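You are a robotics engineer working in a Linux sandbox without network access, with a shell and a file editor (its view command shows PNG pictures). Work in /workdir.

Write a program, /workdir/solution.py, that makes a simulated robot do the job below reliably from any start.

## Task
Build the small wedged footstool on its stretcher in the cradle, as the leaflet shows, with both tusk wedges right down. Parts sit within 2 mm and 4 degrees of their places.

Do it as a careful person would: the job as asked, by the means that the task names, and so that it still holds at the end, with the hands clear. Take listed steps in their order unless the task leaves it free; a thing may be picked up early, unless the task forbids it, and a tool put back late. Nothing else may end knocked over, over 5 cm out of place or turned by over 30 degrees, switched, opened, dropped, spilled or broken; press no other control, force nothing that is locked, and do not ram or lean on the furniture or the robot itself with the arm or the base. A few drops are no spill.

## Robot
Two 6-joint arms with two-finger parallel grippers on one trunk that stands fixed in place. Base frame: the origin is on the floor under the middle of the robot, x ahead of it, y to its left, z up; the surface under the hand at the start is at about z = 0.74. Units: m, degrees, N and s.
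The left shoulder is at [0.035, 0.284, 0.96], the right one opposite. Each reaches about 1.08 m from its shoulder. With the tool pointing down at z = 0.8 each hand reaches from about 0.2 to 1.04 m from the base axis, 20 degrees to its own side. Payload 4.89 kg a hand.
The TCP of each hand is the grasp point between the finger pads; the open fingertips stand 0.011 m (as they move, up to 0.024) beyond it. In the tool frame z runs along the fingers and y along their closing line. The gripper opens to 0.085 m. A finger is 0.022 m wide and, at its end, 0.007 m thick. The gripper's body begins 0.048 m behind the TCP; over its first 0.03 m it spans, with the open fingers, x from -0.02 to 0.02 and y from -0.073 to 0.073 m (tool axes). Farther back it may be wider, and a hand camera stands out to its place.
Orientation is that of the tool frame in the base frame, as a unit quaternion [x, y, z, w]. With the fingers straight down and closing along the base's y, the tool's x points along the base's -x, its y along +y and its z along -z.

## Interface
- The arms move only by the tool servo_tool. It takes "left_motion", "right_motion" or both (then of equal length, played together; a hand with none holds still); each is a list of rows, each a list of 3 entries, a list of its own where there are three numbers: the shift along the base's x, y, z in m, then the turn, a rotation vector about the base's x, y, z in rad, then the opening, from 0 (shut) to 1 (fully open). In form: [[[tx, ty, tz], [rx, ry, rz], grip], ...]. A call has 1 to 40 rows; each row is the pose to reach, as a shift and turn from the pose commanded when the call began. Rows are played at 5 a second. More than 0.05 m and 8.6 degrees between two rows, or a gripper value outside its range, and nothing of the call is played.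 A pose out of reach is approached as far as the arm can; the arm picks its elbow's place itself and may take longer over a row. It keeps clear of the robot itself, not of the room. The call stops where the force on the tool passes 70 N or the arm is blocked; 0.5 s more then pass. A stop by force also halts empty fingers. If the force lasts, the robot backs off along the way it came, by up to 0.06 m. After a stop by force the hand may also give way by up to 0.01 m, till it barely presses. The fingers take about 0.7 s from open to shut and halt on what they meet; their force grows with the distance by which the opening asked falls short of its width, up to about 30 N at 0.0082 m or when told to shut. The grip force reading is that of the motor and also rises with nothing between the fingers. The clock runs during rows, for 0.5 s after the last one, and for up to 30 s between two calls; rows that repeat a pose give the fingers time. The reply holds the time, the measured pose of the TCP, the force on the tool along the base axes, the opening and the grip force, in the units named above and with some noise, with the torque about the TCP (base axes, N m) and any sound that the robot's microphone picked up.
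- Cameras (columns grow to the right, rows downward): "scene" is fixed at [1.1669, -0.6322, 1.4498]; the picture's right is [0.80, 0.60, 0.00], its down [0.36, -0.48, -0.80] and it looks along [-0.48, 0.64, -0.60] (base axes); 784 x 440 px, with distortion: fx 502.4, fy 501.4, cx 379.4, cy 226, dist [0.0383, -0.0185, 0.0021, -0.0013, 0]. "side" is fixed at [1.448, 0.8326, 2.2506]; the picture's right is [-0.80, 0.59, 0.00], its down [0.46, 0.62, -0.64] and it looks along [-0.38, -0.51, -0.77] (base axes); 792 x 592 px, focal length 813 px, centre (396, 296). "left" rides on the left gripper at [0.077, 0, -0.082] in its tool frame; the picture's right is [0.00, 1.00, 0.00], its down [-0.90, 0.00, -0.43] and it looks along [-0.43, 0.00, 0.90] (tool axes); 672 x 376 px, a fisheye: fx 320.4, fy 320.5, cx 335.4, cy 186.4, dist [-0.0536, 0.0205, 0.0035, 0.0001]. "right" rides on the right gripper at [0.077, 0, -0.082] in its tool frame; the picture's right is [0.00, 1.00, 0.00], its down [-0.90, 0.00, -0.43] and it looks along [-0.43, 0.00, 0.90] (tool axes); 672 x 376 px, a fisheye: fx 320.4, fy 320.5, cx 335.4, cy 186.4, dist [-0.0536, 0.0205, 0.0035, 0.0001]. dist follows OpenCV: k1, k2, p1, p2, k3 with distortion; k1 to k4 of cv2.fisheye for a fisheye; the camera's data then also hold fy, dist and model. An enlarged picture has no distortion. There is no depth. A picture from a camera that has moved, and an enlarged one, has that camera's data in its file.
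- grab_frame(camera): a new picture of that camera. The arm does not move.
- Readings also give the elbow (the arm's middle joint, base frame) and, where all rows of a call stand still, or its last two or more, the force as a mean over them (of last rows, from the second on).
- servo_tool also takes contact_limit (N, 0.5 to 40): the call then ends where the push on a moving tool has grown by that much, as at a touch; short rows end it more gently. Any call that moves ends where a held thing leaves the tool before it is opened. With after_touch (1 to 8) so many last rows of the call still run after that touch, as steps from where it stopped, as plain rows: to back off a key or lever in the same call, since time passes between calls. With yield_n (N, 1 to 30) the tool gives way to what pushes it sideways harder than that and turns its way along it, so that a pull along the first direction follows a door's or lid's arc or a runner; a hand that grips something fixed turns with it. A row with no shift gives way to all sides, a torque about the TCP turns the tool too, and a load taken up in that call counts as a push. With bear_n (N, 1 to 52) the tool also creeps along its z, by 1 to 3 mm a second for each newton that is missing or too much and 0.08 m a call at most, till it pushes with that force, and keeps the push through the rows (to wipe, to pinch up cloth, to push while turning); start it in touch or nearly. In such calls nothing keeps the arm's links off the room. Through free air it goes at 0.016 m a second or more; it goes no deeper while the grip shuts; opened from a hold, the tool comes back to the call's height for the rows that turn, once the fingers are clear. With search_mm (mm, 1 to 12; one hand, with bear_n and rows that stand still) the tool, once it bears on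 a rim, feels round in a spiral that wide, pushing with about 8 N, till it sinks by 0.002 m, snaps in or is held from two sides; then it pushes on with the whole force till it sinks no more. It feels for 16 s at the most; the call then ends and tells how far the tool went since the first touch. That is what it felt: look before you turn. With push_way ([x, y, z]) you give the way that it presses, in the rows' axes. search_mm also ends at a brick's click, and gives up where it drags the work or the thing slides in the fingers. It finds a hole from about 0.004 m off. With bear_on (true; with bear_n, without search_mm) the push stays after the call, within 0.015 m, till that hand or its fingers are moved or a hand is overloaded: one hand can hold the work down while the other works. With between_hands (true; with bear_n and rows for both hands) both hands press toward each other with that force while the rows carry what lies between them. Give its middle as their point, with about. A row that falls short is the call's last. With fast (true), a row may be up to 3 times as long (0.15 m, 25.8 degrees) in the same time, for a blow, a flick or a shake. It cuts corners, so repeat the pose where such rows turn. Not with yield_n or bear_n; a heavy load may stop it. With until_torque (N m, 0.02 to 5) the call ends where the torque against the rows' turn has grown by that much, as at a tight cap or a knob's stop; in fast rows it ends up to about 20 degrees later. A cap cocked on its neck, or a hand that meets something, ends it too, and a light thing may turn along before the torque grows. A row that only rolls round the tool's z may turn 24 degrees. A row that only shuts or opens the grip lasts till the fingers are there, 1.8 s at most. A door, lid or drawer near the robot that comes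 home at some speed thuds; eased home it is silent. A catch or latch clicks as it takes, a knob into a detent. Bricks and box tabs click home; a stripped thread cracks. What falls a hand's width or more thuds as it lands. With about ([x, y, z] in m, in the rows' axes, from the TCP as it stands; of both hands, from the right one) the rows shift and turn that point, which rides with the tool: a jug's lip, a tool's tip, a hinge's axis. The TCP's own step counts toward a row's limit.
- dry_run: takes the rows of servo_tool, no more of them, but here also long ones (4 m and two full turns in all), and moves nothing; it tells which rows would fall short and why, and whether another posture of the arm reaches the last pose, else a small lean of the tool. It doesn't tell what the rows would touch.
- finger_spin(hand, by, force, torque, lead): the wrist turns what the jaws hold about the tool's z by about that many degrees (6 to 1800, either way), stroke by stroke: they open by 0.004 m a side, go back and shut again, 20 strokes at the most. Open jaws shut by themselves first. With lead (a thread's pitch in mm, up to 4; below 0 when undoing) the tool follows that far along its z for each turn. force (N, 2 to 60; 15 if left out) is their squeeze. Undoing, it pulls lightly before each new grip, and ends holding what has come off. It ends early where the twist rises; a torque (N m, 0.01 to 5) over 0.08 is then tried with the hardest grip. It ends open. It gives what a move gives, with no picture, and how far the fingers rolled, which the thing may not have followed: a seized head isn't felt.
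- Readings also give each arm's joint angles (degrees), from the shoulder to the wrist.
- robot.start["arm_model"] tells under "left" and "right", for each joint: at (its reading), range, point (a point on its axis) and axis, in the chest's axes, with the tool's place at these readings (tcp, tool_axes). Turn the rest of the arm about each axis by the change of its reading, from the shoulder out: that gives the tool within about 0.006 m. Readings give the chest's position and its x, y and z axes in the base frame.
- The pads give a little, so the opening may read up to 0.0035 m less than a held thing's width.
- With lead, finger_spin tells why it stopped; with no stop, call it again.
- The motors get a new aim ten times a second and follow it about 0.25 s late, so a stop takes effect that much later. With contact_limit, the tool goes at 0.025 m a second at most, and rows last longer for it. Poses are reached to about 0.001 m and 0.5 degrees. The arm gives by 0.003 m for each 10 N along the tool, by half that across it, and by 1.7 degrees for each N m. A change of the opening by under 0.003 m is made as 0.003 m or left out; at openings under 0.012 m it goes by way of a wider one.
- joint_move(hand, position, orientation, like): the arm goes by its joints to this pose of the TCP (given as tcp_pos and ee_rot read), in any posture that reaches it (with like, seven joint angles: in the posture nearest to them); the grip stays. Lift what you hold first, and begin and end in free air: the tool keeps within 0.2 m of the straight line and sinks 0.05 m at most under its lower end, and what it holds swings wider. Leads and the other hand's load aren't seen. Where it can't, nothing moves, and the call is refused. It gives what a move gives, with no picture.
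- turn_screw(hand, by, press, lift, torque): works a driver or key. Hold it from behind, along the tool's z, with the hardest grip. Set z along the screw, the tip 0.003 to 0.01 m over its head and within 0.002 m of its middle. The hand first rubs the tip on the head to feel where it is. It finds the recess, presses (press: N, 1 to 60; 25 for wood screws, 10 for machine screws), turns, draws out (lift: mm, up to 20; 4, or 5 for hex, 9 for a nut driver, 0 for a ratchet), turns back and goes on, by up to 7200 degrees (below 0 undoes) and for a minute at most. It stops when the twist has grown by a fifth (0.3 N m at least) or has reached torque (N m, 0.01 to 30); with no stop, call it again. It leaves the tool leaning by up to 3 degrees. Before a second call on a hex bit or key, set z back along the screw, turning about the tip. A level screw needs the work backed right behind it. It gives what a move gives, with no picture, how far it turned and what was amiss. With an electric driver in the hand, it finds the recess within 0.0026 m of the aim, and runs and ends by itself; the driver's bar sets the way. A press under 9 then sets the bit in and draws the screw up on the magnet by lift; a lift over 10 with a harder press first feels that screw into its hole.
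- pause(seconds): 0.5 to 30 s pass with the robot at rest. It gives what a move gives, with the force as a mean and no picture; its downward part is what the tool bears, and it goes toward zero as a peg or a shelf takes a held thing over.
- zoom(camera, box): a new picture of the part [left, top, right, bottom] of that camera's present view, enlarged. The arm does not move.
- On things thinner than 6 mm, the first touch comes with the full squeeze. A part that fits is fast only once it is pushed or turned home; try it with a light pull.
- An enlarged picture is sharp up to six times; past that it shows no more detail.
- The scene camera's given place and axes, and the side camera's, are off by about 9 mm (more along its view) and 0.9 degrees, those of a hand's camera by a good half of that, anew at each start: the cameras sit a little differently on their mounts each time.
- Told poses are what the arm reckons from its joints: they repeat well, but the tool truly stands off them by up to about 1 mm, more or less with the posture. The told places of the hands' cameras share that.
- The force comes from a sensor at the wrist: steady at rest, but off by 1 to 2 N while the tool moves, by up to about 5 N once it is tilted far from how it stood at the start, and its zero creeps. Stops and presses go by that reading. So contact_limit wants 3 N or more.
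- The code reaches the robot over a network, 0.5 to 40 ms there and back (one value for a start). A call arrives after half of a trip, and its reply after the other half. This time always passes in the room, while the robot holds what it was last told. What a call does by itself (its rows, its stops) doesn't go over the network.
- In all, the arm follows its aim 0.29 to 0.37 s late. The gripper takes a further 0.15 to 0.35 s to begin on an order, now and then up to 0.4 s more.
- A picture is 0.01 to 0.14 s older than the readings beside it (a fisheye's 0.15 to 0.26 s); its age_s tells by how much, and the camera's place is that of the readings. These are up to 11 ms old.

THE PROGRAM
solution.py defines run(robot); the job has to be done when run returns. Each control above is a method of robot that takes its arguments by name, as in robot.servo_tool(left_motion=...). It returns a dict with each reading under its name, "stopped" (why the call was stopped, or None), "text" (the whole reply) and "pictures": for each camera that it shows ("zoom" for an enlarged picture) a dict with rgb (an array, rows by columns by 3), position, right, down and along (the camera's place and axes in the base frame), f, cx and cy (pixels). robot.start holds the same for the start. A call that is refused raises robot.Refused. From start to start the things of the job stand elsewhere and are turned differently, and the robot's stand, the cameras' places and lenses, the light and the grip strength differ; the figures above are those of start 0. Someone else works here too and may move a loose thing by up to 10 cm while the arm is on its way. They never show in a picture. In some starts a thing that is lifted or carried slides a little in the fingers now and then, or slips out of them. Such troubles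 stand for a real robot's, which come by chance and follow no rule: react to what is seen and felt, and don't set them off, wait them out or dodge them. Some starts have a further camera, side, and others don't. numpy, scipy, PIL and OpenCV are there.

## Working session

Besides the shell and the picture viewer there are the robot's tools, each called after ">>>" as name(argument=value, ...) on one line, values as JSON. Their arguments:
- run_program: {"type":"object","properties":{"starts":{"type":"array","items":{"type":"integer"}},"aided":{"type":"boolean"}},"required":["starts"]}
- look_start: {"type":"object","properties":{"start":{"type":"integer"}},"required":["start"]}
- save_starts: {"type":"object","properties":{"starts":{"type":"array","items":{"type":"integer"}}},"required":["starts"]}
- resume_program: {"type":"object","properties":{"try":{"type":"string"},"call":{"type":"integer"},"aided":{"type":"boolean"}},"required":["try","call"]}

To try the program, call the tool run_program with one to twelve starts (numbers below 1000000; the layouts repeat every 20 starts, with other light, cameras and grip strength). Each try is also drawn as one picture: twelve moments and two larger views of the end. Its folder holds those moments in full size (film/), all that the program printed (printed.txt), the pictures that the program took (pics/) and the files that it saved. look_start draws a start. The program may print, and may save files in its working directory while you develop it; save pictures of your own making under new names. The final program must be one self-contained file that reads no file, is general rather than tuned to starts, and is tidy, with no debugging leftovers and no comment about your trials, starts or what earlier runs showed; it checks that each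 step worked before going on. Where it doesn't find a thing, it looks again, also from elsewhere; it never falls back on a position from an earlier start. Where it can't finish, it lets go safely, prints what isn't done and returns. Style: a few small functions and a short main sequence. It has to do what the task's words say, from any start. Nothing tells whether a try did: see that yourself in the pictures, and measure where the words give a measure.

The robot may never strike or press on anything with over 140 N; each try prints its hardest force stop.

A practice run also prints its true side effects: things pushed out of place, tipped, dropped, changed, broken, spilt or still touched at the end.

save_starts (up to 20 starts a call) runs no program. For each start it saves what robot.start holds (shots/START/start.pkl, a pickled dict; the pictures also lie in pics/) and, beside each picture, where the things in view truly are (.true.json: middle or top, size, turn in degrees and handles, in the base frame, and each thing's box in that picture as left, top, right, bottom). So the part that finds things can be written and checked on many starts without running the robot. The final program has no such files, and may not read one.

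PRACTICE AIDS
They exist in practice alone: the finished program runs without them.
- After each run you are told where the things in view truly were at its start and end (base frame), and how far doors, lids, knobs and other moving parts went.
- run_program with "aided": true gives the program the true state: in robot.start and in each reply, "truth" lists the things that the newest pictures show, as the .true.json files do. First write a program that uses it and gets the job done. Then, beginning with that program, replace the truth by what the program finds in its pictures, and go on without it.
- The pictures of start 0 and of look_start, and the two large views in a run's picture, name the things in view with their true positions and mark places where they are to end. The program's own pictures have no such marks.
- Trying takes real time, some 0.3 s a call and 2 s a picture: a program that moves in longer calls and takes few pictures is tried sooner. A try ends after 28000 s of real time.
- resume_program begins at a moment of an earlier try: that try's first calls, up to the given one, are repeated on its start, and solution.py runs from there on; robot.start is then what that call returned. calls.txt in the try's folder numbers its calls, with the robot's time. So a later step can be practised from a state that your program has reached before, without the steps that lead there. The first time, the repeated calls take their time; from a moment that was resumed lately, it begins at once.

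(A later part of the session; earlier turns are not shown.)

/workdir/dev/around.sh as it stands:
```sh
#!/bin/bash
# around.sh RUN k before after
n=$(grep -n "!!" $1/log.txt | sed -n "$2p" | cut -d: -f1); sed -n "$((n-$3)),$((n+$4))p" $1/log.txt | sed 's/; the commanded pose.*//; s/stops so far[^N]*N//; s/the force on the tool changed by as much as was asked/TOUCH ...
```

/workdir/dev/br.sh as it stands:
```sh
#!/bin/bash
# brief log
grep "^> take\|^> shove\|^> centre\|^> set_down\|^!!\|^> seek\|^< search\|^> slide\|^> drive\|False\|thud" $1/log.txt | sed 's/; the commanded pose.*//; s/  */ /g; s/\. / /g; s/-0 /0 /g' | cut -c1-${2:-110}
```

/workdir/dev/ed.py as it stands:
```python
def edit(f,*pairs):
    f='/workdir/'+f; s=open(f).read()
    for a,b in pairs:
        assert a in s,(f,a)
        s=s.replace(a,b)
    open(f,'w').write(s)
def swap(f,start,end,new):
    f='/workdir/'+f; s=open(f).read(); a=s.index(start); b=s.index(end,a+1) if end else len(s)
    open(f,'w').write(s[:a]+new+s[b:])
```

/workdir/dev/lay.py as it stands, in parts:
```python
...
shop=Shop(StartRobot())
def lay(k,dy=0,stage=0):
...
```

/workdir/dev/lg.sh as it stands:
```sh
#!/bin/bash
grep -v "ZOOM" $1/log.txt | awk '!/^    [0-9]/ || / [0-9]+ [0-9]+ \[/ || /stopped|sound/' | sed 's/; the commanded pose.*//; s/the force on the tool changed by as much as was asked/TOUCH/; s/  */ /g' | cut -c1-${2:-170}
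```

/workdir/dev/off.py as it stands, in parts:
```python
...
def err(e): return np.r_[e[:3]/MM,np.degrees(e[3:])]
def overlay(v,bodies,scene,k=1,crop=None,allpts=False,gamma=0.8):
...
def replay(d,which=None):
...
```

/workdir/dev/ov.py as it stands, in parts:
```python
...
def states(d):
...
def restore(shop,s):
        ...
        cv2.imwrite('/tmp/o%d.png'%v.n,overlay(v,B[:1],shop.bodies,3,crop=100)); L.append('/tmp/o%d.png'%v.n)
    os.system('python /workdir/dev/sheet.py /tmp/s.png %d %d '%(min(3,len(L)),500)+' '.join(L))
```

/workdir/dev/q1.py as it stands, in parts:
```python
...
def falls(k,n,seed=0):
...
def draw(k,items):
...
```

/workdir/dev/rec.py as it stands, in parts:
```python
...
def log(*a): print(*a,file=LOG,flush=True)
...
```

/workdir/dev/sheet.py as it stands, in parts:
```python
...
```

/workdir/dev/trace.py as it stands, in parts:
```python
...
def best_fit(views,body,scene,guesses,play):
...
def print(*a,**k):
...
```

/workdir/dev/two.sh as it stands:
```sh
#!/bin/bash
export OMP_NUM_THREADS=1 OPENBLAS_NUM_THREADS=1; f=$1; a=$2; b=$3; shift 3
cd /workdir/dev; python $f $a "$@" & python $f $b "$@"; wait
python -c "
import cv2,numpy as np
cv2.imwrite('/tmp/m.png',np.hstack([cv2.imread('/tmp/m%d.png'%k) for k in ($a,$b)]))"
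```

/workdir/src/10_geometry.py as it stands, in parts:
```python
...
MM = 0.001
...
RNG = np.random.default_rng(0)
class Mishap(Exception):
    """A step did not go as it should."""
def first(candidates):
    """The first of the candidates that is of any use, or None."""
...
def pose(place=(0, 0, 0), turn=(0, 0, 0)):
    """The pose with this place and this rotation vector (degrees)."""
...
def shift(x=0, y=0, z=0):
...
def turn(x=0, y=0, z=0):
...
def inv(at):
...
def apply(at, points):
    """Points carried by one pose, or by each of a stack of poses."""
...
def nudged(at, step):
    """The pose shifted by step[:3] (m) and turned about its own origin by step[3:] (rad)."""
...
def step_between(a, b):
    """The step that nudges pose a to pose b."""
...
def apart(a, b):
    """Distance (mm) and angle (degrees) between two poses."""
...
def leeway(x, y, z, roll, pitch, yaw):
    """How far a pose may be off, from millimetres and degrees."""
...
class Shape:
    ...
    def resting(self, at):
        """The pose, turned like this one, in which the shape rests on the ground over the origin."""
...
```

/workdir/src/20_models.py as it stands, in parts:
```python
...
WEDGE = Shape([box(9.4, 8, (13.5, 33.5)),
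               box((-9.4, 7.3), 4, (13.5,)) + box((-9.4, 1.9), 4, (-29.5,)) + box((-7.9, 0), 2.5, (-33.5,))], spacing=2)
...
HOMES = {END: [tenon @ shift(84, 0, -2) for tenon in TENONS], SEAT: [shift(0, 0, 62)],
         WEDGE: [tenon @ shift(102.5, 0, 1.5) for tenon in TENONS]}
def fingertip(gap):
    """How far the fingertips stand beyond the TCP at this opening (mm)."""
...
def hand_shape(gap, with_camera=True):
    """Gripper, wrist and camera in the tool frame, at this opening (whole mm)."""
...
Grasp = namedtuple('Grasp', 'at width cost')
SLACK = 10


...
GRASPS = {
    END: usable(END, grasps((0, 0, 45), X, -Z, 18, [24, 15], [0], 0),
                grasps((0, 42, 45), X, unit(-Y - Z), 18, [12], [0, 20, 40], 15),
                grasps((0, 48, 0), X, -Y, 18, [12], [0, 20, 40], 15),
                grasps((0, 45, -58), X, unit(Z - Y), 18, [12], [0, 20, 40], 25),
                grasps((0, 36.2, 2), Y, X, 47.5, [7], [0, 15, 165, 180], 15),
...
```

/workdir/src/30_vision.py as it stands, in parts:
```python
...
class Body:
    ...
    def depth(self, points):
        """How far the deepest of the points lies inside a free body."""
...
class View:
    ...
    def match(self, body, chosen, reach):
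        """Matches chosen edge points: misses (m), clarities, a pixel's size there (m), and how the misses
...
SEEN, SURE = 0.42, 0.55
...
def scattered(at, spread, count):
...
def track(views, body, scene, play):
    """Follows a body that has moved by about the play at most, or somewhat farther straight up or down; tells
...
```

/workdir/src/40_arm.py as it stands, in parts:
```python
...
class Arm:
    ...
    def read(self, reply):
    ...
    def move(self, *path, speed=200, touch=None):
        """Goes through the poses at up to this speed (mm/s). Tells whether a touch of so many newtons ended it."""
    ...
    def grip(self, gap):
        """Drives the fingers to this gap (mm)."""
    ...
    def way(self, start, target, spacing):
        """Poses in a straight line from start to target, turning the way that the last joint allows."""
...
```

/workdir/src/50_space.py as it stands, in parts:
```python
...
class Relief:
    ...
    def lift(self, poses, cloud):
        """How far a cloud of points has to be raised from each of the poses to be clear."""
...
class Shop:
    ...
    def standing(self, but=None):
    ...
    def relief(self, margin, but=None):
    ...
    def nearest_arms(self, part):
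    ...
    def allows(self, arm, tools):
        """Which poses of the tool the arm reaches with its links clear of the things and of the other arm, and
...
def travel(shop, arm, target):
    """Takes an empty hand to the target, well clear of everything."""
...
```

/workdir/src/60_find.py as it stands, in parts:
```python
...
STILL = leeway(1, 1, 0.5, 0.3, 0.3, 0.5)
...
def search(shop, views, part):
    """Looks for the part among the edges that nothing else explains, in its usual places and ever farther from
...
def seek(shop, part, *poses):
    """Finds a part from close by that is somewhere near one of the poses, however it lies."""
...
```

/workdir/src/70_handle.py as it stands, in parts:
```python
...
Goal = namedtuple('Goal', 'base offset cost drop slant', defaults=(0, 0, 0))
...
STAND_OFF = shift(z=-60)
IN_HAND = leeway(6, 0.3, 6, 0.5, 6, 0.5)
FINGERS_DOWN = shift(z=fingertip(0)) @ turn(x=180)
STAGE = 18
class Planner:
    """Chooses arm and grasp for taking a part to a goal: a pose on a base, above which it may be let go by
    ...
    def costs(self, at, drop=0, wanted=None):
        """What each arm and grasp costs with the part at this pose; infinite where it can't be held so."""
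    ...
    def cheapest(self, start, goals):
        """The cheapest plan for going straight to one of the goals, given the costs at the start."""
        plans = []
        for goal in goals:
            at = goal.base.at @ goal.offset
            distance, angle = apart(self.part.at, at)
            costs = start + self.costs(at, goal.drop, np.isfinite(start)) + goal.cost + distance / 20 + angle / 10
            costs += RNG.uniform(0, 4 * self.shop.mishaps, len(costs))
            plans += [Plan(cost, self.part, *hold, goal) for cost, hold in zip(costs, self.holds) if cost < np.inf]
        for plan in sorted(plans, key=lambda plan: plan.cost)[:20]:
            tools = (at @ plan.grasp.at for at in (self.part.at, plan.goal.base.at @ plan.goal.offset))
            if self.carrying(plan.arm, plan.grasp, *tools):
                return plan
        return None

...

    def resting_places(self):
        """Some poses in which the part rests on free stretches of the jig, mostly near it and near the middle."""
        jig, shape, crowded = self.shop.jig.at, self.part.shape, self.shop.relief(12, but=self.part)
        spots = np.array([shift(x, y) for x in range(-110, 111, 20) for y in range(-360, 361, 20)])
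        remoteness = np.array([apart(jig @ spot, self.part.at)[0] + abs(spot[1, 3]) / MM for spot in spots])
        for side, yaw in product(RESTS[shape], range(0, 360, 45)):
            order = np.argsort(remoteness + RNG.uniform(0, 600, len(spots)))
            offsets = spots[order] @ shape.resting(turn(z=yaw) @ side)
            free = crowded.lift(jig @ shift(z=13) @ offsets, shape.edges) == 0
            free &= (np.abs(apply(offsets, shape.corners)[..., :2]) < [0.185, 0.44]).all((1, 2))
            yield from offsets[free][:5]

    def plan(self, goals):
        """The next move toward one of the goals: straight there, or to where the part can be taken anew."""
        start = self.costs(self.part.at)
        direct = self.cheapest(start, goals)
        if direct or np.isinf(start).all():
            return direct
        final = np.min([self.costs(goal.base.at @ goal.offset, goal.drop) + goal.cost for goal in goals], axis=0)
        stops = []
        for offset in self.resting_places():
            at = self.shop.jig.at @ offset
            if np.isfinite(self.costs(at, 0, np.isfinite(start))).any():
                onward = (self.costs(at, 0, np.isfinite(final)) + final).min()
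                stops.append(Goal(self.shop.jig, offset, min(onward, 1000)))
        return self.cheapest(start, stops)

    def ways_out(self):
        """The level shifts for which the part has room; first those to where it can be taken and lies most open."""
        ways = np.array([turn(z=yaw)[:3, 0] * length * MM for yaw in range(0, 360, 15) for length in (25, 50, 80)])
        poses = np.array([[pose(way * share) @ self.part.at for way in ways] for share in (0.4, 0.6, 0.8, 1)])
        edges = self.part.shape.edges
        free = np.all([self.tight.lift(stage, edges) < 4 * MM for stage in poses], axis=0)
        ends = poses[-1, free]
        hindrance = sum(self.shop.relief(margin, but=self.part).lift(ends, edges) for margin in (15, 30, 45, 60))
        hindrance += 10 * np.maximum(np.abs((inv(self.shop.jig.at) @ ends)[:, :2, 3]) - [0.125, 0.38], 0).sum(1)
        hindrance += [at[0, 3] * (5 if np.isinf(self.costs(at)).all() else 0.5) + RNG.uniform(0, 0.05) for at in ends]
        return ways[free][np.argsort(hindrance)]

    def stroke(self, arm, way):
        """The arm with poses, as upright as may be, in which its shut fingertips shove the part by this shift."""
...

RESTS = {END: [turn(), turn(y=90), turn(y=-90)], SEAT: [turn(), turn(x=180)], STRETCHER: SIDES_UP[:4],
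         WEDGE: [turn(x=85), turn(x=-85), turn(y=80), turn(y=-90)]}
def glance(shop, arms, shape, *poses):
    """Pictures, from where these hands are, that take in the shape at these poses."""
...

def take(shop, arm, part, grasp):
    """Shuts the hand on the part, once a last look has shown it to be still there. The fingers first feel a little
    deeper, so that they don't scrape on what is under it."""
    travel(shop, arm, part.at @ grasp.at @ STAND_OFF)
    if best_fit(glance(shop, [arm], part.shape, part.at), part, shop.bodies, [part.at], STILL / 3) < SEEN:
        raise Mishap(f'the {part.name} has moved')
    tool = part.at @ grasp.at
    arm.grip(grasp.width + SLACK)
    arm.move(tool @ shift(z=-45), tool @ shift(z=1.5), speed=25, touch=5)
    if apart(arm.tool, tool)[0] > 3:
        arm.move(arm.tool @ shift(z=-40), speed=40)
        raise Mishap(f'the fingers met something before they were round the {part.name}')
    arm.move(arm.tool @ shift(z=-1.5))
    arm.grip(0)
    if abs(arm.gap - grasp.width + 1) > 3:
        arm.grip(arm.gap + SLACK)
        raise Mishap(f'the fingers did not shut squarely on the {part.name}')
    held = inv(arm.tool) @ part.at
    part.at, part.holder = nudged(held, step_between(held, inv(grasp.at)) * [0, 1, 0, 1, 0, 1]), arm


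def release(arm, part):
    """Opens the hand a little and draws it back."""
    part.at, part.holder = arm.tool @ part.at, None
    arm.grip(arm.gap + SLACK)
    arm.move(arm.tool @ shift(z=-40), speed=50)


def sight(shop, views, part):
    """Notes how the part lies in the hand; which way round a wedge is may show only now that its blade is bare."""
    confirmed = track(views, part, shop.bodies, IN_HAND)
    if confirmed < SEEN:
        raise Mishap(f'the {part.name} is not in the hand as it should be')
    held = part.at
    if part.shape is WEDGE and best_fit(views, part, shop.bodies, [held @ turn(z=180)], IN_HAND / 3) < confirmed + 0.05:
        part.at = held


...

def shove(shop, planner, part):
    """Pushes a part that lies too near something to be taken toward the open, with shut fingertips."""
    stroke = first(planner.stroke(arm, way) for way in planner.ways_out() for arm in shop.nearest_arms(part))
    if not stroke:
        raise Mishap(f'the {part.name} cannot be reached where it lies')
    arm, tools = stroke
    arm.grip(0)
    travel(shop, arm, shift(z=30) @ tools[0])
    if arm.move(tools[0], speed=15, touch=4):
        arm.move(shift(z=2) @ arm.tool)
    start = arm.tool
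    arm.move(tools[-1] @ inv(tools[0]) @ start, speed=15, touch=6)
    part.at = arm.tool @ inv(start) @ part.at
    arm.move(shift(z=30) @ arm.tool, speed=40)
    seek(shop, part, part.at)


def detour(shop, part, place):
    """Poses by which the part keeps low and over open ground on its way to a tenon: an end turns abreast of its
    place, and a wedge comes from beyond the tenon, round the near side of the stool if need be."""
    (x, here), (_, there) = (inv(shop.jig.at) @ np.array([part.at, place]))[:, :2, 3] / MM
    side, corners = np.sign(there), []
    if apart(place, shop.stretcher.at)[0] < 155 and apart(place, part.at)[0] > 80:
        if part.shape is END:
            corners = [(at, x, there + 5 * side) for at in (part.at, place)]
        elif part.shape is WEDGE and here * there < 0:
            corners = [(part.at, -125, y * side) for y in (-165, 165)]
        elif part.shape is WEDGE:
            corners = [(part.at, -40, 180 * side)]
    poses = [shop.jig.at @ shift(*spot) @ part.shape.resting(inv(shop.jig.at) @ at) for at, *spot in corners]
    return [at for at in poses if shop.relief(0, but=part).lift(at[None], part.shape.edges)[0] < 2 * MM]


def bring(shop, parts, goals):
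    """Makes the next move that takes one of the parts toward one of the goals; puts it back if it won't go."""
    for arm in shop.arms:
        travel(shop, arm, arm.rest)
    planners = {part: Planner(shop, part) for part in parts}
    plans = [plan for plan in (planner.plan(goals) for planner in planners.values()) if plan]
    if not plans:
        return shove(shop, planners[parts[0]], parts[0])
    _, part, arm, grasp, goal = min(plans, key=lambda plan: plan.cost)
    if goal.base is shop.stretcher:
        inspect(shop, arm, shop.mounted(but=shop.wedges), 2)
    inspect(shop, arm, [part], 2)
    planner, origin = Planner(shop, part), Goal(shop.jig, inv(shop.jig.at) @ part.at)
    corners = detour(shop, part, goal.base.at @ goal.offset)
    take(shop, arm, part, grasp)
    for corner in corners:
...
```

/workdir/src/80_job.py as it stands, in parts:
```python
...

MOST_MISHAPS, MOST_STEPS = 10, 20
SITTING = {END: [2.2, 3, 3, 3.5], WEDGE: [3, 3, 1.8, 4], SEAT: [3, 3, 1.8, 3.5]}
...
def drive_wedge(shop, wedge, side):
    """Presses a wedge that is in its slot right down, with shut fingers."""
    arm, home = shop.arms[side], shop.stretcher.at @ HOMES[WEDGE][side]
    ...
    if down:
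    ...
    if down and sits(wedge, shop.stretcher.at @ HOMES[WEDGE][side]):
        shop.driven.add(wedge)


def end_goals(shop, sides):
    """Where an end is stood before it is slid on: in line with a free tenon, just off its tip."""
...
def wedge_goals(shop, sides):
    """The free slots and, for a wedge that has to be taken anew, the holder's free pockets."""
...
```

View /tmp/m.png

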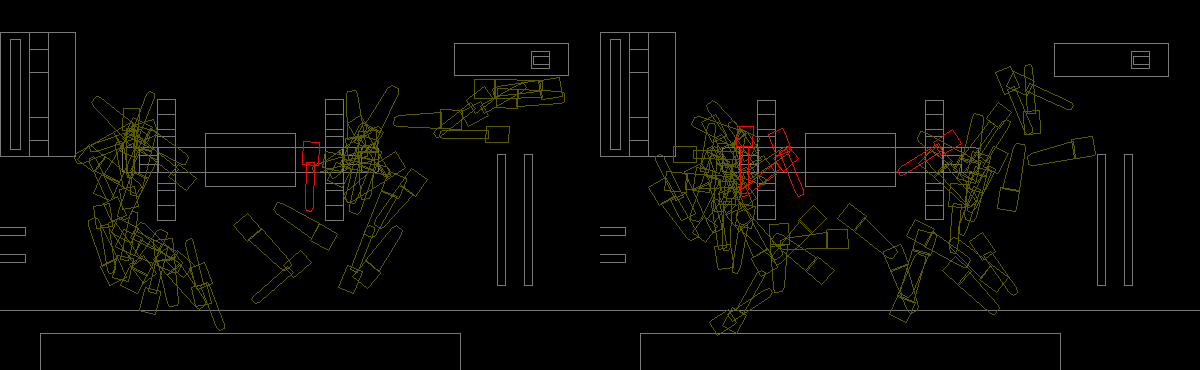

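```bash
cd /workdir/dev; cp -r ../src /workdir/tmp/src_025; cat > /tmp/e.py <<'EOF'
from ed import *
swap('src/70_handle.py','    def resting_places','RESTS = {','''    def resting_places(self):
        """Some poses in which the part rests on free stretches of the jig, mostly in the open beyond the tenons."""
        jig, shape, crowded = self.shop.jig.at, self.part.shape, self.shop.relief(12, but=self.part)
        grid = list(product(range(-110, 111, 20), range(-360, 361, 20)))
        spots = np.array([shift(x, y) for x, y in grid])
        remoteness = [apart(jig @ shift(x, y), self.part.at)[0] / 4 + np.hypot(x, abs(y) - 210) for x, y in grid]
        for side, yaw in product(RESTS[shape], range(0, 360, 45)):
            order = np.argsort(remoteness + RNG.uniform(0, 600, len(spots)))
            offsets = spots[order] @ shape.resting(turn(z=yaw) @ side)
            free = crowded.lift(jig @ shift(z=13) @ offsets, shape.edges) == 0
            free &= (np.abs(apply(offsets, shape.corners)[..., :2]) < [0.185, 0.44]).all((1, 2))
            yield from offsets[free][:5]

    def plan(self, goals):
        """The next move toward one of the goals: straight there, or to where the part can be taken anew, and in
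        as many ways as may be."""
        start = self.costs(self.part.at)
        direct = self.cheapest(start, goals)
        if direct or np.isinf(start).all():
            return direct
        final = np.min([self.costs(goal.base.at @ goal.offset, goal.drop) + goal.cost for goal in goals], axis=0)
        stops = []
        for offset in self.resting_places():
            at = self.shop.jig.at @ offset
            if np.isfinite(self.costs(at, 0, np.isfinite(start))).any():
                chances = np.exp(-(self.costs(at, 0, np.isfinite(final)) + final) / 20)
                stops.append(Goal(self.shop.jig, offset, -20 * np.log(chances.sum() + 1e-20)))
        return self.cheapest(start, stops)

    def has_room(self, poses, cloud, margin):
        """Whether a cloud at these poses keeps so far (mm) from the other things; it may pass under them."""
        points = np.vstack(apply(np.array(poses), cloud))
        return all(body.depth(points) < -margin * MM for body in self.shop.standing(but=self.part))

    def ways_out(self):
        """The level shifts, each in stages, for which the part has room; first those to where it can be taken and
        lies most open."""
        ways = [np.array([pose(turn(z=yaw)[:3, 0] * stage * MM) for stage in range(0, length + 1, 10)])
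                for yaw in range(0, 360, 15) for length in (30, 60, 100)]
        edges = self.part.shape.edges
        ways = [way for way in ways if self.has_room(shift(z=2) @ way[1:] @ self.part.at, edges, -1.5)]
        ends = np.reshape([way[-1] @ self.part.at for way in ways], (-1, 4, 4))
        hindrance = sum(self.shop.relief(margin, but=self.part).lift(ends, edges) for margin in (15, 30, 45, 60))
        hindrance += 10 * np.maximum(np.abs((inv(self.shop.jig.at) @ ends)[:, :2, 3]) - [0.125, 0.38], 0).sum(1)
        hindrance += [at[0, 3] / 2 + 3 * np.isinf(self.costs(at)).all() + RNG.uniform(0, 0.05) for at in ends]
        return [ways[i] for i in np.argsort(hindrance)]

    def pinches(self):
        """Grasps, set askew at random, that still get a fair bite of the part; the squarest and deepest first."""
        at, shape, found = self.part.at, self.part.shape, []
        ground = apply(at, shape.corners)[:, 2].min() + 2 * MM
        for grasp in (grasp for grasp in GRASPS[shape] if (at @ grasp.at)[2, 2] < -0.3):
            tip = shift(z=fingertip(grasp.width))
            corners = np.vstack([hand_shape(round(grasp.width) + slack).corners for slack in (0, WIDE_SLACK)])
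            tools = scattered(at @ grasp.at @ tip, leeway(0, 0, 0, 15, 15, 15), 60) @ inv(tip)
            tools[:, 2, 3] += np.maximum(ground - apply(tools, corners)[..., 2].min(1), 0)
            for tool in tools[tools[:, 2, 2] < -0.45]:
                x, y, z = apply(inv(tool @ tip) @ at, shape.cloud).T / MM
                bite = min(np.max(-z[(np.abs(x) < 7) & (side * y > 0.3 * grasp.width)], initial=0) for side in (1, -1))
                askew = np.degrees(np.arccos(tool[:3, 1] @ (at @ grasp.at)[:3, 1]))
                if bite > 3 and askew < 28:
                    found.append(Grasp(inv(at) @ tool, grasp.width, askew + 30 * tool[2, 2] - 3 * min(bite, 8)))
        return sorted(found, key=lambda pinch: pinch.cost)

    def passes(self, arm, tools, gap):
        """Whether the hand, opened so far, has room at these poses and to come and go along its fingers."""
        hand, poses = hand_shape(gap).cloud, np.vstack([tools @ shift(z=-back) for back in (0, 15, 35, 60)])
        return (self.has_room(tools, hand[::9], 1) and not self.roomy.lift(tools @ STAND_OFF, hand).any()
                and self.has_room(poses, hand, 1) and self.has_room(poses, hand[hand[:, 2] < -0.04], 5)
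                and self.shop.allows(arm, poses).all())

    def hauls(self):
        """Arms, with openings and paths, that can draw the part along the ground toward the open."""
        pinches, ways = self.pinches(), self.ways_out()
        for choice, pinch, arm in product((ways[:6], ways[6:20]), pinches, self.shop.nearest_arms(self.part)):
            gap, tool = round(pinch.width) + WIDE_SLACK, self.part.at @ pinch.at
            if self.passes(arm, tool[None], gap) and self.part.depth(apply(tool, hand_shape(gap).cloud)) < -MM:
                yield from ((arm, gap, way @ tool) for way in choice if self.passes(arm, way @ tool, gap))


''')
swap('src/70_handle.py','def take(','def release','''def shut_on(arm, part, tool):
    """Goes in along the fingers and shuts them. They first feel a little deeper, so that they don't scrape on what
    is under the part."""
    arm.move(tool @ shift(z=-45), tool @ shift(z=1.5), speed=25, touch=5)
    if apart(arm.tool, tool)[0] > 3:
        arm.move(tool @ STAND_OFF, speed=40)
        raise Mishap(f'the fingers met something before they were round the {part.name}')
    arm.move(arm.tool @ shift(z=-1.5))
    arm.grip(0)


def take(shop, arm, part, grasp):
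    """Takes hold of the part, once a last look has shown it to be still there."""
    travel(shop, arm, part.at @ grasp.at @ STAND_OFF)
    if best_fit(glance(shop, [arm], part.shape, part.at), part, shop.bodies, [part.at], STILL / 3) < SEEN:
        raise Mishap(f'the {part.name} has moved')
    arm.grip(grasp.width + SLACK)
    shut_on(arm, part, part.at @ grasp.at)
    if abs(arm.gap - grasp.width + 1) > 3:
        arm.grip(arm.gap + SLACK)
        raise Mishap(f'the fingers did not shut squarely on the {part.name}')
    held = inv(arm.tool) @ part.at
    part.at, part.holder = nudged(held, step_between(held, inv(grasp.at)) * [0, 1, 0, 1, 0, 1]), arm


''')
swap('src/70_handle.py','def shove(','def detour','''def drag(shop, planner, part):
    """Draws a part that lies under or too near something to be lifted toward the open."""
    haul = first(planner.hauls())
    if not haul:
        raise Mishap(f'the {part.name} cannot be reached where it lies')
    arm, gap, tools = haul
    arm.grip(gap)
    travel(shop, arm, tools[0] @ STAND_OFF)
    shut_on(arm, part, tools[0])
    start = arm.tool
    with suppress(Mishap):
        arm.move(*shift(z=1.5) @ tools @ inv(tools[0]) @ start, speed=20, touch=10)
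    drawn = arm.tool @ inv(start) @ part.at
    arm.grip(gap)
    arm.move(arm.tool @ STAND_OFF, speed=40)
    seek(shop, part, drawn, part.at)


''')
edit('src/70_handle.py',('return shove(shop,','return drag(shop,'))
edit('src/20_models.py',('SLACK = 10\n','SLACK, WIDE_SLACK = 10, 14\n'))
edit('dev/trace.py',('shove','drag'))
edit('dev/br.sh',('shove','drag'))
EOF
PYTHONPATH=. python /tmp/e.py; cat > q3.py <<'EOF'
# ideal run-through of the recovery of fallen wedges
from q1 import *
k=int(sys.argv[1]); w=shop.wedges[1]; items=[]; T0=time.time(); tally={}; R=np.random.default_rng(1); worst=0
for at in falls(k,150,int(sys.argv[3]) if len(sys.argv)>3 else 0):
    if time.time()-T0>float(sys.argv[2]): break
    lay(k,0,1); free=R.integers(2)
    if R.random()<0.5: shop.wedges[0].at=shop.stretcher.at@HOMES[WEDGE][1-free]; sides={free}
    else: sides={0,1}
    w.at=at; seq=''; trail=[]
    while len(seq)<7:
        t=time.time(); P=Planner(shop,w); p=P.plan(wedge_goals(shop,sides)); trail.append(((inv(shop.jig.at)@w.at)[:2,3]/MM).round())
        if p:
            if p.goal.base is shop.stretcher: seq+='S'; break
            seq+='p' if p.goal.drop else 'r'
            w.at=p.goal.base.at@p.goal.offset@shift(z=-1) if p.goal.drop else scattered(p.goal.base.at@p.goal.offset,leeway(1.5,1.5,0,0,0,2),1)[0]
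        else:
            h=first(P.hauls())
            if not h: seq+='X'; break
            seq+='d'; w.at=h[2][-1]@inv(h[2][0])@w.at
        worst=max(worst,time.time()-t)
    tally[seq]=tally.get(seq,0)+1
    if len(seq)>4 or seq[-1]!='S': print(k,seq,sides,*trail,round(time.time()-t))
    items.append((at,(0,0,255) if seq[-1]!='S' else (0,200,200) if len(seq)>4 else (0,70,0)))
print(k,tally,'worst',round(worst)); draw(k,sorted(items,key=lambda i:i[1][2]))
EOF
./two.sh q3.py 0 5 480
```

```text
0 drrrS {0, 1} [ 16. 132.] [116. 132.] [-48. 221.] [-49. 221.] [-49. 181.] 0
0 X {np.int64(0)} [-37. -60.] 5
0 drrpS {0, 1} [-139.  -30.] [-118.   -8.] [-72. 180.] [ -12. -201.] [  80. -230.] 0
0 X {0, 1} [ -14. -100.] 8
0 rrrrS {0, 1} [ -2. 118.] [-69. 159.] [-71. 138.] [-51. 281.] [-111.  159.] 0
0 X {0, 1} [ 17. 110.] 15
0 {'rS': 14, 'rpS': 21, 'drS': 4, 'drrrS': 1, 'drpS': 10, 'rrrS': 2, 'X': 3, 'rrS': 4, 'drrpS': 1, 'pS': 4, 'drrS': 1, 'rrpS': 3, 'S': 1, 'dS': 2, 'rrrrS': 1} worst 45
5 X {0, 1} [-40.  61.] 5
5 X {0, 1} [-89.  36.] 14
5 drrpS {0, 1} [-32. 142.] [-128.  167.] [-92. 181.] [ -70. -138.] [  80. -230.] 0
5 rrrpS {0, 1} [ 33. 130.] [-111.  159.] [-111.  181.] [ -90. -162.] [  80. -230.] 0
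5 X {np.int64(0)} [-34. 109.] 9
5 X {0, 1} [-31. -66.] 5
5 {'rpS': 16, 'S': 6, 'drS': 12, 'rS': 10, 'X': 4, 'dpS': 1, 'drpS': 10, 'ddrS': 2, 'drrpS': 1, 'rrrpS': 1, 'rrrS': 1, 'rrpS': 2, 'pS': 2, 'dS': 1, 'rrS': 1} worst 17
```

```bash
cd /workdir/dev; cat > q4.py <<'EOF'
from q1 import *
import inspect as I, textwrap
k=int(sys.argv[1]); w=shop.wedges[1]; items=[]; T0=time.time(); n=0
src=open('/workdir/src/70_handle.py').read(); base=textwrap.dedent(src[src.index('    def pinches'):src.index('    def passes')])
V={'base':[], 'again':[], 'lean':[('-0.45','-0.3'),('< -0.3):','< -0.1):')], 'skew':[('15, 15, 15), 60','20, 20, 25), 150'),('< 28','< 42')],'shift':[('leeway(0, 0, 0, 15, 15, 15), 60','leeway(5, 3, 0, 15, 15, 15), 150')]}
V['all']=V['lean']+[('leeway(0, 0, 0, 15, 15, 15), 60','leeway(5, 3, 0, 20, 20, 25), 200'),('< 28','< 42')]
F={}
for name,reps in V.items():
    s=base
    for a,b in reps: assert a in s,a; s=s.replace(a,b)
    exec(s); F[name]=pinches
for at in falls(k,400,7):
    if time.time()-T0>450: break
    n+=1; w.at=at; P=Planner(shop,w); Planner.pinches=F['base']; xy=(inv(shop.jig.at)@at)[:2,3]/MM
    if abs(xy[1])>125 or xy[0]<-110 or np.isfinite(P.costs(at)).any() or first(P.hauls()): continue
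    res=[]
    for name in list(V)[1:]:
        Planner.pinches=F[name]; t=time.time()
        if first(P.hauls()): res.append(name)
    print(k,xy.round(),res,round(time.time()-t)); items.append((at,(0,200,200) if res else (0,0,255)))
print(k,n); draw(k,items)
EOF
./two.sh q4.py 0 5
```

```text
0 [ -7. 101.] [] 16
0 [-11.  91.] ['skew'] 16
0 [-86. -49.] ['lean', 'shift'] 23
0 133
5 [ -10. -103.] ['again', 'skew', 'shift', 'all'] 19
5 [ 10. -50.] [] 11
5 [ 4. 61.] [] 19
5 [-33.  80.] [] 8
5 122
```

View /tmp/m.png

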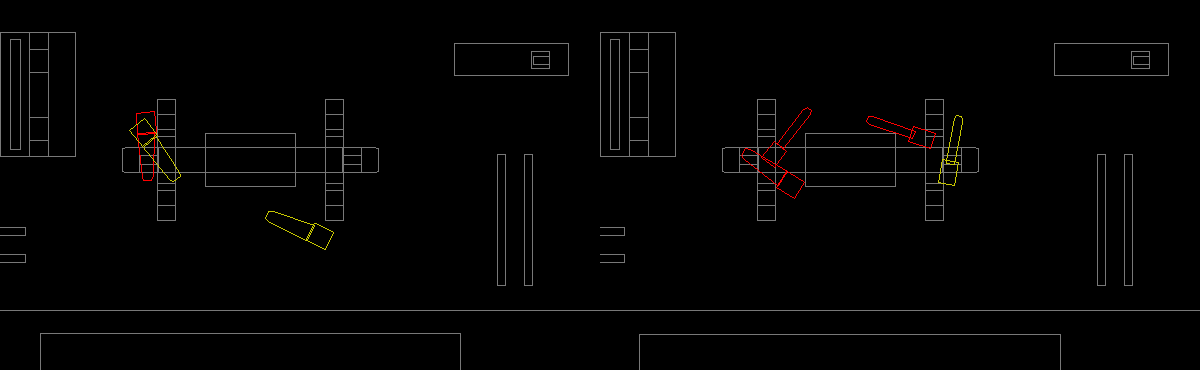

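```bash
cd /workdir/dev; cat > /tmp/e.py <<'EOF'
from ed import *
edit('src/70_handle.py',('leeway(0, 0, 0, 15, 15, 15), 60','leeway(4, 1.5, 0, 17, 17, 20), 150'),('askew < 28','askew < 40'),('< confirmed + 0.05:','< confirmed + 0.1:'))
edit('src/80_job.py',('''        shop.driven.add(wedge)
''','''        shop.driven.add(wedge)
    else:
        seek(shop, wedge, wedge.at @ turn(z=180))
'''),('''right down, with shut fingers."""''','''right down, with shut fingers; if it won't go, looks whether it is
    the wrong way round."""'''))
EOF
PYTHONPATH=. python /tmp/e.py; cd ..; dev/around.sh runs/025_start103 1 14 1; echo; dev/around.sh runs/025_start111 1 10 30 | grep -v ZOOM; echo; dev/br.sh runs/025_start109 130 | grep -v "^< search\|^> seek" | sed -n '9,60p' | grep -v "^> take"
```

```text
 wedge 1 [0.6 0.4 0.1 0. 0. 0.7]
 wedge 0 [0.6 0. 0.1 0. 0. 0. ]
> bring [seat]
 700.8 left 22 [ 621. 286.2 1082.8] F [-0.4, -1.0, -0.4] gap 0.0852 0.2
 703.9 left 12 [ 530.1 420.2 1099.6] F [0.4, -0.5, 0.8] gap 0.0852 0.0
> inspect left [stretcher end end] 2
 708.8 left 19 [ 613.6 5. 1042.1] F [-1.6, -1.6, -1.3] gap 0.0852 0.0
708.8 ZOOM 79 left inspect f 706.2
 712.2 left 13 [ 786.7 150.5 1042.8] F [0.8, 0.5, 2.2] gap 0.0852 0.0
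712.2 ZOOM 80 left inspect f 707.5
 fit stretcher 4 sup 0.62 moved [-0.1 0. 0.5 -0. -0. 0. ] 
 fit end 4 sup 0.73 moved [ 0.1 0.1 -0.1 0. -0. -0. ] 
 fit end 4 sup 0.73 moved [-0. -0.1 -0.1 -0. 0. 0. ] 
> inspect left [seat] 2
!! Mishap: there is no free way for the left hand
> stand_clear

 fit end held 4 sup 0.50 moved [-0.4 0. -0.1 0. -0.1 0. ] 
 325.5 left 20 4 [685.2 204.4 897.2] F [-1.2, -1.1, 2.4] gap 0.018 41.8 stopped in row 3 (left hand): TOUCH
 fit end held 4 sup 0.50 moved [-0.2 0.9 0.2 -1.1 0.1 -0.8] 
 327.1 left 20 4 [684.5 204.7 896.8] F [0.0, -0.1, 0.9] gap 0.018 41.8 stopped in row 3 (left hand): TOUCH
 fit end held 4 sup 0.49 moved [-0.3 0. -0.2 -0. -0.1 0. ] 
 328.8 left 20 4 [683.4 205.8 897.4] F [0.2, -0.1, 1.1] gap 0.018 41.9 stopped in row 4 (left hand): TOUCH
 fit end held 4 sup 0.41 moved [ -2.9 0.1 2.6 -1.2 -17. 0.2] 
!! Mishap: the end is not in the hand as it should be
> stand_clear
 330.2 left 22 4 [683.8 205.5 897. ] F [1.1, -1.1, -0.7] gap 0.018 41.9 stopped in row 2 (left hand): TOUCH
> release left end
 331.9 left 3 [683.8 205.5 897.1] F [0.0, -0.5, 0.4] gap 0.0285 0.0
 333.7 left 6 [684.8 204.1 937. ] F [-0.2, -0.1, -0.4] gap 0.0285 0.0
 337.8 left 17 [ 529.6 419.8 1099.5] F [0.2, -0.4, 0.2] gap 0.0285 0.1
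 339.7 left 3 [ 529.7 419.8 1099.5] F [0.0, -0.3, 0.4] gap 0.0853 0.0
> survey
> overview
 341.9 right 8 [ 691.7 -260.2 1129.5] F [-0.9, 0.7, -0.8] gap 0.0853 0.0
 343.9 right 6 [ 758.1 -271.8 1130.1] F [-0.6, 1.1, -0.3] gap 0.0853 0.0
 346.4 right 9 [ 529.5 -420.1 1099.6] F [-0.7, 0.8, -0.5] gap 0.0853 0.2
 348.7 left 8 [ 667.9 276.2 1129.6] F [-0.3, -0.4, 0.0] gap 0.0853 0.0
 350.7 left 6 [ 750.3 276.2 1130.6] F [0.1, -0.8, 0.4] gap 0.0853 0.0
 353.2 left 9 [ 529.8 420.1 1099.9] F [0.2, -0.9, 1.0] gap 0.0853 0.1
 358.2 right 10 [ 597.9 -285.8 1044.7] F [-0.6, 0.4, -0.3] gap 0.0853 0.1
 362.8 right 19 [ 681.5 -31.5 1044.4] F [0.4, 0.2, -0.9] gap 0.0853 0.1
 368.0 right 22 [ 743.4 -387.3 1044.3] F [0.5, 0.9, -1.4] gap 0.0853 0.1
 369.9 right 6 [ 753. -439.1 1044.7] F [0.7, 0.3, -1.3] gap 0.0853 0.1
 375.1 right 22 [ 807.7 -246.4 1044.3] F [-2.9, 1.0, 0.7] gap 0.0853 0.1
 380.4 right 22 [ 592.1 -380.9 1087.4] F [-1.1, 0.9, -0.1] gap 0.0853 0.0
 382.9 right 9 [ 530.2 -420. 1100.4] F [-0.6, 1.0, -0.7] gap 0.0853 0.0

> set_down right wedge goal(stretcher [-104 0 2 0 0 180.])
> drive_wedge wedge 0
> set_down right wedge goal(stretcher [104 0 2 0 0 0.])
!! Mishap: stopped in row 16 (right hand): the held thing left the tool
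> set_down left wedge goal(jig [-110 80 7 -62 62 74.])
> set_down right wedge goal(jig [ 80 -230 38 0 0 90.])
> set_down right wedge goal(stretcher [104 0 2 0 0 0.])
!! Mishap: stopped in row 15 (right hand): the held thing left the tool
> set_down left wedge goal(jig [ -70 180 7 -116 0 138.])
> set_down left wedge goal(jig [-70 180 7 -91 38 108.])
> set_down left wedge goal(jig [-70 180 7 -91 38 108.])
> set_down left wedge goal(jig [-90 160 7 -91 38 108.])
> set_down left wedge goal(jig [-90 180 7 -91 38 108.])
> set_down left wedge goal(jig [-90 180 7 -91 38 108.])
> set_down left wedge goal(jig [-70 180 7 -91 38 108.])
> set_down left wedge goal(jig [-70 180 7 -91 38 108.])
> set_down left wedge goal(jig [-90 140 7 -91 38 108.])
> set_down left wedge goal(jig [-110 80 7 -62 62 74.])
> set_down right wedge goal(jig [ 80 -230 38 0 0 90.])
> set_down right wedge goal(stretcher [104 0 2 0 0 0.])
> drive_wedge wedge 1
> set_down left seat goal(stretcher [ 0 0 62 0 0 0.])
!! The footstool is built.
!! time 2163.4 pictures 252 cpu 215
```

```bash
cd /workdir; dev/lg.sh runs/025_start111 140 | awk '/^> take left end/{c++} c>=1' | head -42;  dev/around.sh runs/025_start109 1 4 0 | grep -v ZOOM;  dev/around.sh runs/025_start109 2 4 0 | grep -v ZOOM; dev/around.sh runs/025_start107 1 4 0 | grep -v ZOOM
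```

```text
> take left end grasp([ 0. -0. 45. 127. 127. 0.] w18 c0)
 fit end 1 sup 0.76 moved [ 0.1 0.3 -0.1 -0. 0. -0. ] 
 263.4 left 16 5 [654.5 260.5 870.4] F [0.3, -0.4, 0.6] gap 0.0285 0.0
> carry left end
 273.8 left 22 4 [654.5 130.2 901.2] F [0.0, 0.0, -1.2] gap 0.018 41.7
 274.6 left 1 4 [654.5 130.2 901.4] F [0.1, -0.2, -1.4] gap 0.018 41.4
 fit end held 4 sup 0.78 moved [ 0.2 -0.1 -0.2 -0.1 -0.2 -0. ] 
 277.3 left 7 4 [655. 121.9 887.1] F [-0.1, -0.7, -1.2] gap 0.018 41.6
< carry True 0.3s
> carry left end
 281.9 left 20 4 [655.2 121.8 887. ] F [0.6, -0.5, -1.3] gap 0.018 41.6
 fit end held 4 sup 0.76 moved [ 0.2 0. -0.2 0. 0. 0. ] 
 287.0 left 20 4 [655.2 121.7 886.3] F [0.3, -0.8, -1.6] gap 0.018 42.3
 fit end held 4 sup 0.74 moved [-0. 0.6 0.1 -0.1 0.1 -0.1] 
 292.1 left 20 4 [655.5 121.8 887. ] F [-0.3, -0.3, -1.2] gap 0.018 41.8
 fit end held 4 sup 0.80 moved [ 0.1 -0.4 0. -0. -0.1 0.1] 
 295.1 left 10 4 [655.5 121.8 887.1] F [-0.1, -0.3, -1.1] gap 0.018 41.6
< carry True 1.1s
> set_down left end goal(jig [-20. 147. 74. 0. 0. 90.])
> carry left end
 299.8 left 14 4 [740. 117.8 886.7] F [-1.3, -0.3, 0.1] gap 0.018 42.2
< carry True 0.0s
> aim left end goal(jig [-20. 147. 74. 0. 0. 90.])
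 fit end held 4 sup 0.52 moved [10.4 0.7 -5.4 -0.1 -2.9 -0.7] 
 302.6 left 21 6 [753. 116.5 888.4] F [-0.5, -0.2, 0.6] gap 0.018 41.4 stopped in row 9 (left hand): TOUCH
> carry left end
 303.8 left 6 4 [752.9 116.5 888.3] F [-0.5, -0.3, 0.5] gap 0.018 41.6 stopped in row 3 (left hand): TOUCH
 fit end held 4 sup 0.54 moved [-0. 0. -0.1 0. 0.1 0.1] 
 305.4 left 6 4 [752.8 116.5 888.3] F [-0.4, 0.0, 1.5] gap 0.018 41.8 stopped in row 3 (left hand): TOUCH
 fit end held 4 sup 0.55 moved [-0.1 0. -0. 0. -0.1 0.1] 
 306.9 left 6 4 [752.8 116.5 888.3] F [0.1, -0.1, 1.0] gap 0.018 41.6 stopped in row 3 (left hand): TOUCH
 fit end held 4 sup 0.54 moved [-0.1 0. 0.2 0. -0. 0.1] 
 308.5 left 6 4 [752.9 116.5 888.3] F [-0.1, -0.2, 0.5] gap 0.018 41.5 stopped in row 3 (left hand): TOUCH
 fit end held 4 sup 0.54 moved [ 0.1 0. 0. 0. -0. 0. ] 
 310.1 left 6 4 [752.8 116.5 888.3] F [-0.2, -0.3, 1.0] gap 0.018 41.9 stopped in row 3 (left hand): TOUCH
 fit end held 4 sup 0.45 moved [ 0. -0. -0.1 -0. -0. 0.1] 
< carry False 1.7s
< set_down False 2.1s
> set_down left end goal(jig [-104. 290. 74. -0. -0. 0.])
> carry left end
 315.7 left 22 4 [725.6 153. 908.9] F [-0.3, -1.3, -1.8] gap 0.018 42.2
 fit end held 4 sup 0.53 moved [ 0.1 1.4 -0.1 0. 0.2 0.1] 
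< carry True 0.8s
> set_down right wedge goal(stretcher [104. 0. 2. 0. 0. 0.])
> carry right wedge
 624.4 right 22 4 [759.5 46.5 885.9] F [0.0, 0.0, 0.0] gap 0.0 29.4 stopped in row 16 (right hand): the held thing left the tool
!! Mishap: stopped in row 16 (right hand): the held thing left the tool
< carry True 0.7s
> set_down right wedge goal(stretcher [104. 0. 2. 0. 0. 0.])
> carry right wedge
 1023.5 right 22 4 [756.2 48.2 885.2] F [0.1, 0.4, 0.1] gap 0.0 33.4 stopped in row 15 (right hand): the held thing left the tool
!! Mishap: stopped in row 15 (right hand): the held thing left the tool
 255.0 left 1 4 [705.1 78.1 901.3] F [0.2, 1.8, 0.4] gap 0.018 31.7
 fit end held 4 sup 0.70 moved [-3.1 0.3 30.5 0.2 -0.1 -0.1] 
 258.4 left 9 4 [705.3 67.5 916.8] F [-0.1, 0.0, 0.3] gap 0.0 25.2 stopped in row 9 (left hand): the held thing left the tool
!! Mishap: stopped in row 9 (left hand): the held thing left the tool
```

```bash
cd /workdir/dev; grep -A1 "^> aim left end" ../runs/025_start111/log.txt | head -2; cat > q5.py <<'EOF'
from ov import *
d='../runs/025_start111'; n=int(sys.argv[1])
shop,views=replay(d,[n-1,n]); S=[s for s in states(d) if s['n']<=n][-1]; restore(shop,S)
e=shop.ends[1]; arm=shop.arms[1]; e.holder=arm; g=pose([0,0,0.045],(127.28,127.28,0)); e.at=inv(g)
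print(track(views[:1],e,shop.bodies,IN_HAND)); a0=e.at; ims=[overlay(views[0],[e],shop.bodies)]
best=(0,None)
for i in range(8):
    e.at=a0; s=track(views[1:],e,shop.bodies,IN_HAND*(1 if i<4 else 2)); print(round(s,2),err(step_between(a0,e.at)).round(1))
    if s>best[0]: best=(s,e.at)
e.at=best[1]; ims.append(overlay(views[1],[e],shop.bodies))
cv2.imwrite('/tmp/s.png',np.hstack([cv2.resize(i,(500,500*i.shape[0]//i.shape[1]))[:380] for i in ims]))
EOF
n=$(grep -A1 "^> aim left end" ../runs/025_start111/log.txt | sed -n 2p | awk '{print $3}'); python q5.py $n
```

```text
> aim left end goal(jig [-20. 147.  74.   0.   0.  90.])
299.8 ZOOM 33 left aim f 338.1
0.7945060080681559
0.36 [ 0.  0.  0.  0. -0. -0.]
0.49 [10.4  0.5 -5.5  0.6 -3.  -0.2]
0.52 [10.5  0.5 -5.5  1.  -2.9 -0.4]
0.39 [ 0.  0.  0.  0. -0. -0.]
0.74 [28.1  0.3 15.  -0.   0.1 -0. ]
0.74 [28.1  0.3 15.  -0.   0.1 -0. ]
0.74 [28.1  0.3 15.  -0.   0.1 -0. ]
0.74 [28.1  0.2 15.   0.   0.1 -0. ]
```

View /tmp/s.png

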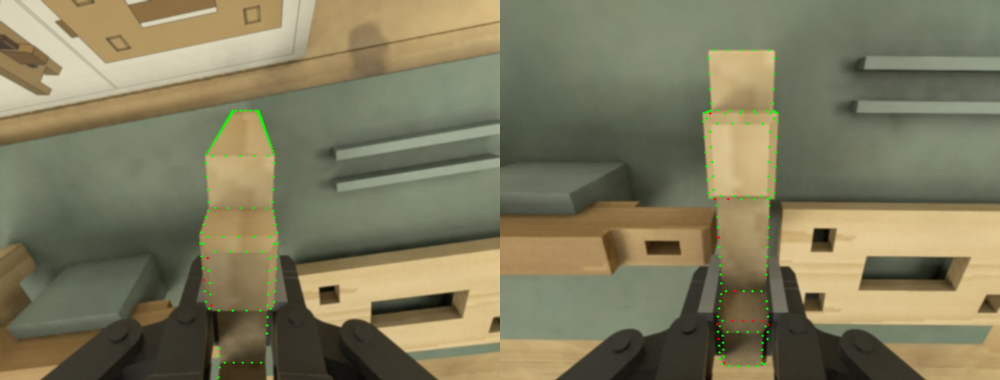

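```bash
cd /workdir/dev; cat > /tmp/e.py <<'EOF'
from ed import *
edit('src/70_handle.py',('''    confirmed = track(views, part, shop.bodies, IN_HAND)
''','''    confirmed = track(views, part, shop.bodies, IN_HAND)
    if confirmed < SURE + 0.05:
        confirmed = track(views, part, shop.bodies, SLIPPED)
'''),('IN_HAND = leeway(6, 0.3, 6, 0.5, 6, 0.5)\n','IN_HAND, SLIPPED = leeway(6, 0.3, 6, 0.5, 6, 0.5), leeway(14, 0.3, 14, 0.5, 12, 0.5)\n'),
('4 * self.shop.mishaps,','4 * min(self.shop.mishaps, 5),'))
edit('src/80_job.py',('MOST_STEPS = 10, 20','MOST_STEPS = 20, 20'))
EOF
PYTHONPATH=. python /tmp/e.py; cd ..; cat > /tmp/h.py <<'EOF'
import re,glob,numpy as np
Y={1:.07,3:-.03,4:.02,5:-.08,7:-.08,9:-.08}
for d in sorted(glob.glob('runs/017_*')+glob.glob('runs/02[05]_*')):
    L=open(d+'/log.txt').read().split('\n')
    if not any('is built' in l for l in L): continue
    st=[float(re.search(r'str \[\s*(\S+)',l)[1]) for l in L if l.startswith('== STEP')]
    y=Y.get(int(d.split('start')[1])%20,-.03)
    tr=[re.search(r'true \[\S+, (\S+),',l) for l in L if l.strip().startswith('fit')][-4:]
    last=[re.search(r'\[\s*(\S+)',l)[1] for l in L if re.match(r'       \w+ [01] \[',l)][-5:]
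    print(d[5:],'drift',st[0],st[2],st[4],st[-1],'rel',*last[:3],'true',[round((float(m[1])-y)*1000) for m in tr if m])
EOF
python /tmp/h.py
```

```text
017_start32 drift -0.0 -0.8 0.3 0.7 rel 0.7 0.6 0.1 true [0, -84, 85, 1]
017_start35 drift 0.1 0.1 -0.1 -0.1 rel 0.3 0.5 0.3 true [0, -84, 84, 0]
017_start43 drift 0.1 -0.7 0.4 0.2 rel 1. 0.3 -0.2 true [0, -85, 85, 0]
017_start45 drift 0.0 -0.6 0.2 -0.4 rel 0.6 0.6 0.1 true [0, -85, 84, 0]
017_start47 drift -0.0 -0.4 0.1 0.1 rel 0.6 0.5 -0.1 true [0, -85, 84, 0]
017_start49 drift 0.0 -0.0 -1.4 -1.8 rel 0.3 0.5 -0.4 true [-1, -85, 84, -1]
017_start50 drift -0.1 -0.0 -0.5 -0.2 rel 0.6 0.6 0. true [0, -84, 85, 0]
017_start52 drift -0.0 -0.5 -1.5 -0.5 rel 0.8 0.3 -0.5 true [0, -85, 84, -1]
017_start61 drift -0.0 0.8 -0.4 -1.3 rel 0.8 0.4 -0.3 true [-1, -86, 83, -1]
017_start63 drift 0.1 -0.1 -0.6 -0.7 rel 0.4 0.7 0. true [-1, -85, 84, -1]
017_start64 drift 0.2 -0.2 -0.5 -0.5 rel 0.8 0.5 -0.1 true [0, -85, 84, 0]
017_start84 drift 0.1 -0.1 -1.1 -1.2 rel 0.3 0.7 0.4 true [-1, -85, 84, -1]
020_start0 drift 0.3 -1.7 0.3 0.5 rel 0.8 0.2 -0. true [0, -84, 85, 0]
020_start1 drift 0.0 0.6 -0.2 -0.1 rel 0.6 0.2 -0.1 true [0, -84, 84, 0]
020_start11 drift -0.0 -0.7 0.6 0.7 rel 0.9 0.4 0. true [1, -84, 86, 1]
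020_start13 drift -0.1 1.0 -0.6 -0.5 rel 0.5 0.4 0. true [0, -84, 85, 0]
020_start2 drift -0.0 0.4 0.6 0.5 rel 0.8 0.6 -0.1 true [1, -84, 86, 1]
020_start3 drift 0.0 -0.5 0.5 -0.1 rel 1. 0.2 0.1 true [0, -85, 84, 0]
020_start4 drift 0.1 -1.4 0.7 0.3 rel 0.8 0.7 -0.5 true [0, -85, 85, 0]
020_start6 drift 0.2 0.1 -0.2 -0.0 rel 0.7 0.7 0. true [0, -84, 85, 0]
020_start7 drift 0.2 -0.8 -0.7 -0.7 rel 0.9 0.4 -0.3 true [-1, -85, 84, -1]
020_start8 drift -0.1 -0.7 2.7 1.5 rel 0.5 0.2 0.2 true [1, -83, 85, 1]
020_start9 drift -0.1 -0.0 0.1 -1.0 rel 0.1 0.6 0. true [-1, -85, 84, -1]
025_start101 drift 0.1 -0.5 -0.3 -1.2 rel 0.8 0.5 -0.4 true []
025_start102 drift 0.0 -0.8 1.1 0.5 rel 0.6 0.3 -0.1 true []
025_start103 drift -0.0 -0.1 -0.1 -0.1 rel 0.9 0.3 -0.4 true []
025_start104 drift 0.0 -0.4 0.4 0.2 rel 0.8 0.6 -0. true []
025_start105 drift -0.2 -0.4 1.0 -0.1 rel 0.4 0.8 -1. true []
025_start106 drift 0.1 -1.0 -0.3 -0.8 rel 0.7 0.5 -0.7 true []
025_start107 drift 0.2 -1.1 -0.7 0.1 rel 0.7 0.9 0. true []
025_start108 drift 0.0 -0.2 0.7 0.9 rel 0.8 0.5 -0.4 true []
025_start109 drift 0.0 0.1 -0.1 0.2 rel 0.6 0.5 -0.4 true []
025_start110 drift -0.1 -0.7 0.9 -0.1 rel 0.6 0.5 0.2 true []
025_start111 drift 0.0 -0.4 -0.6 -0.4 rel 1. 0.3 -0.1 true []
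```

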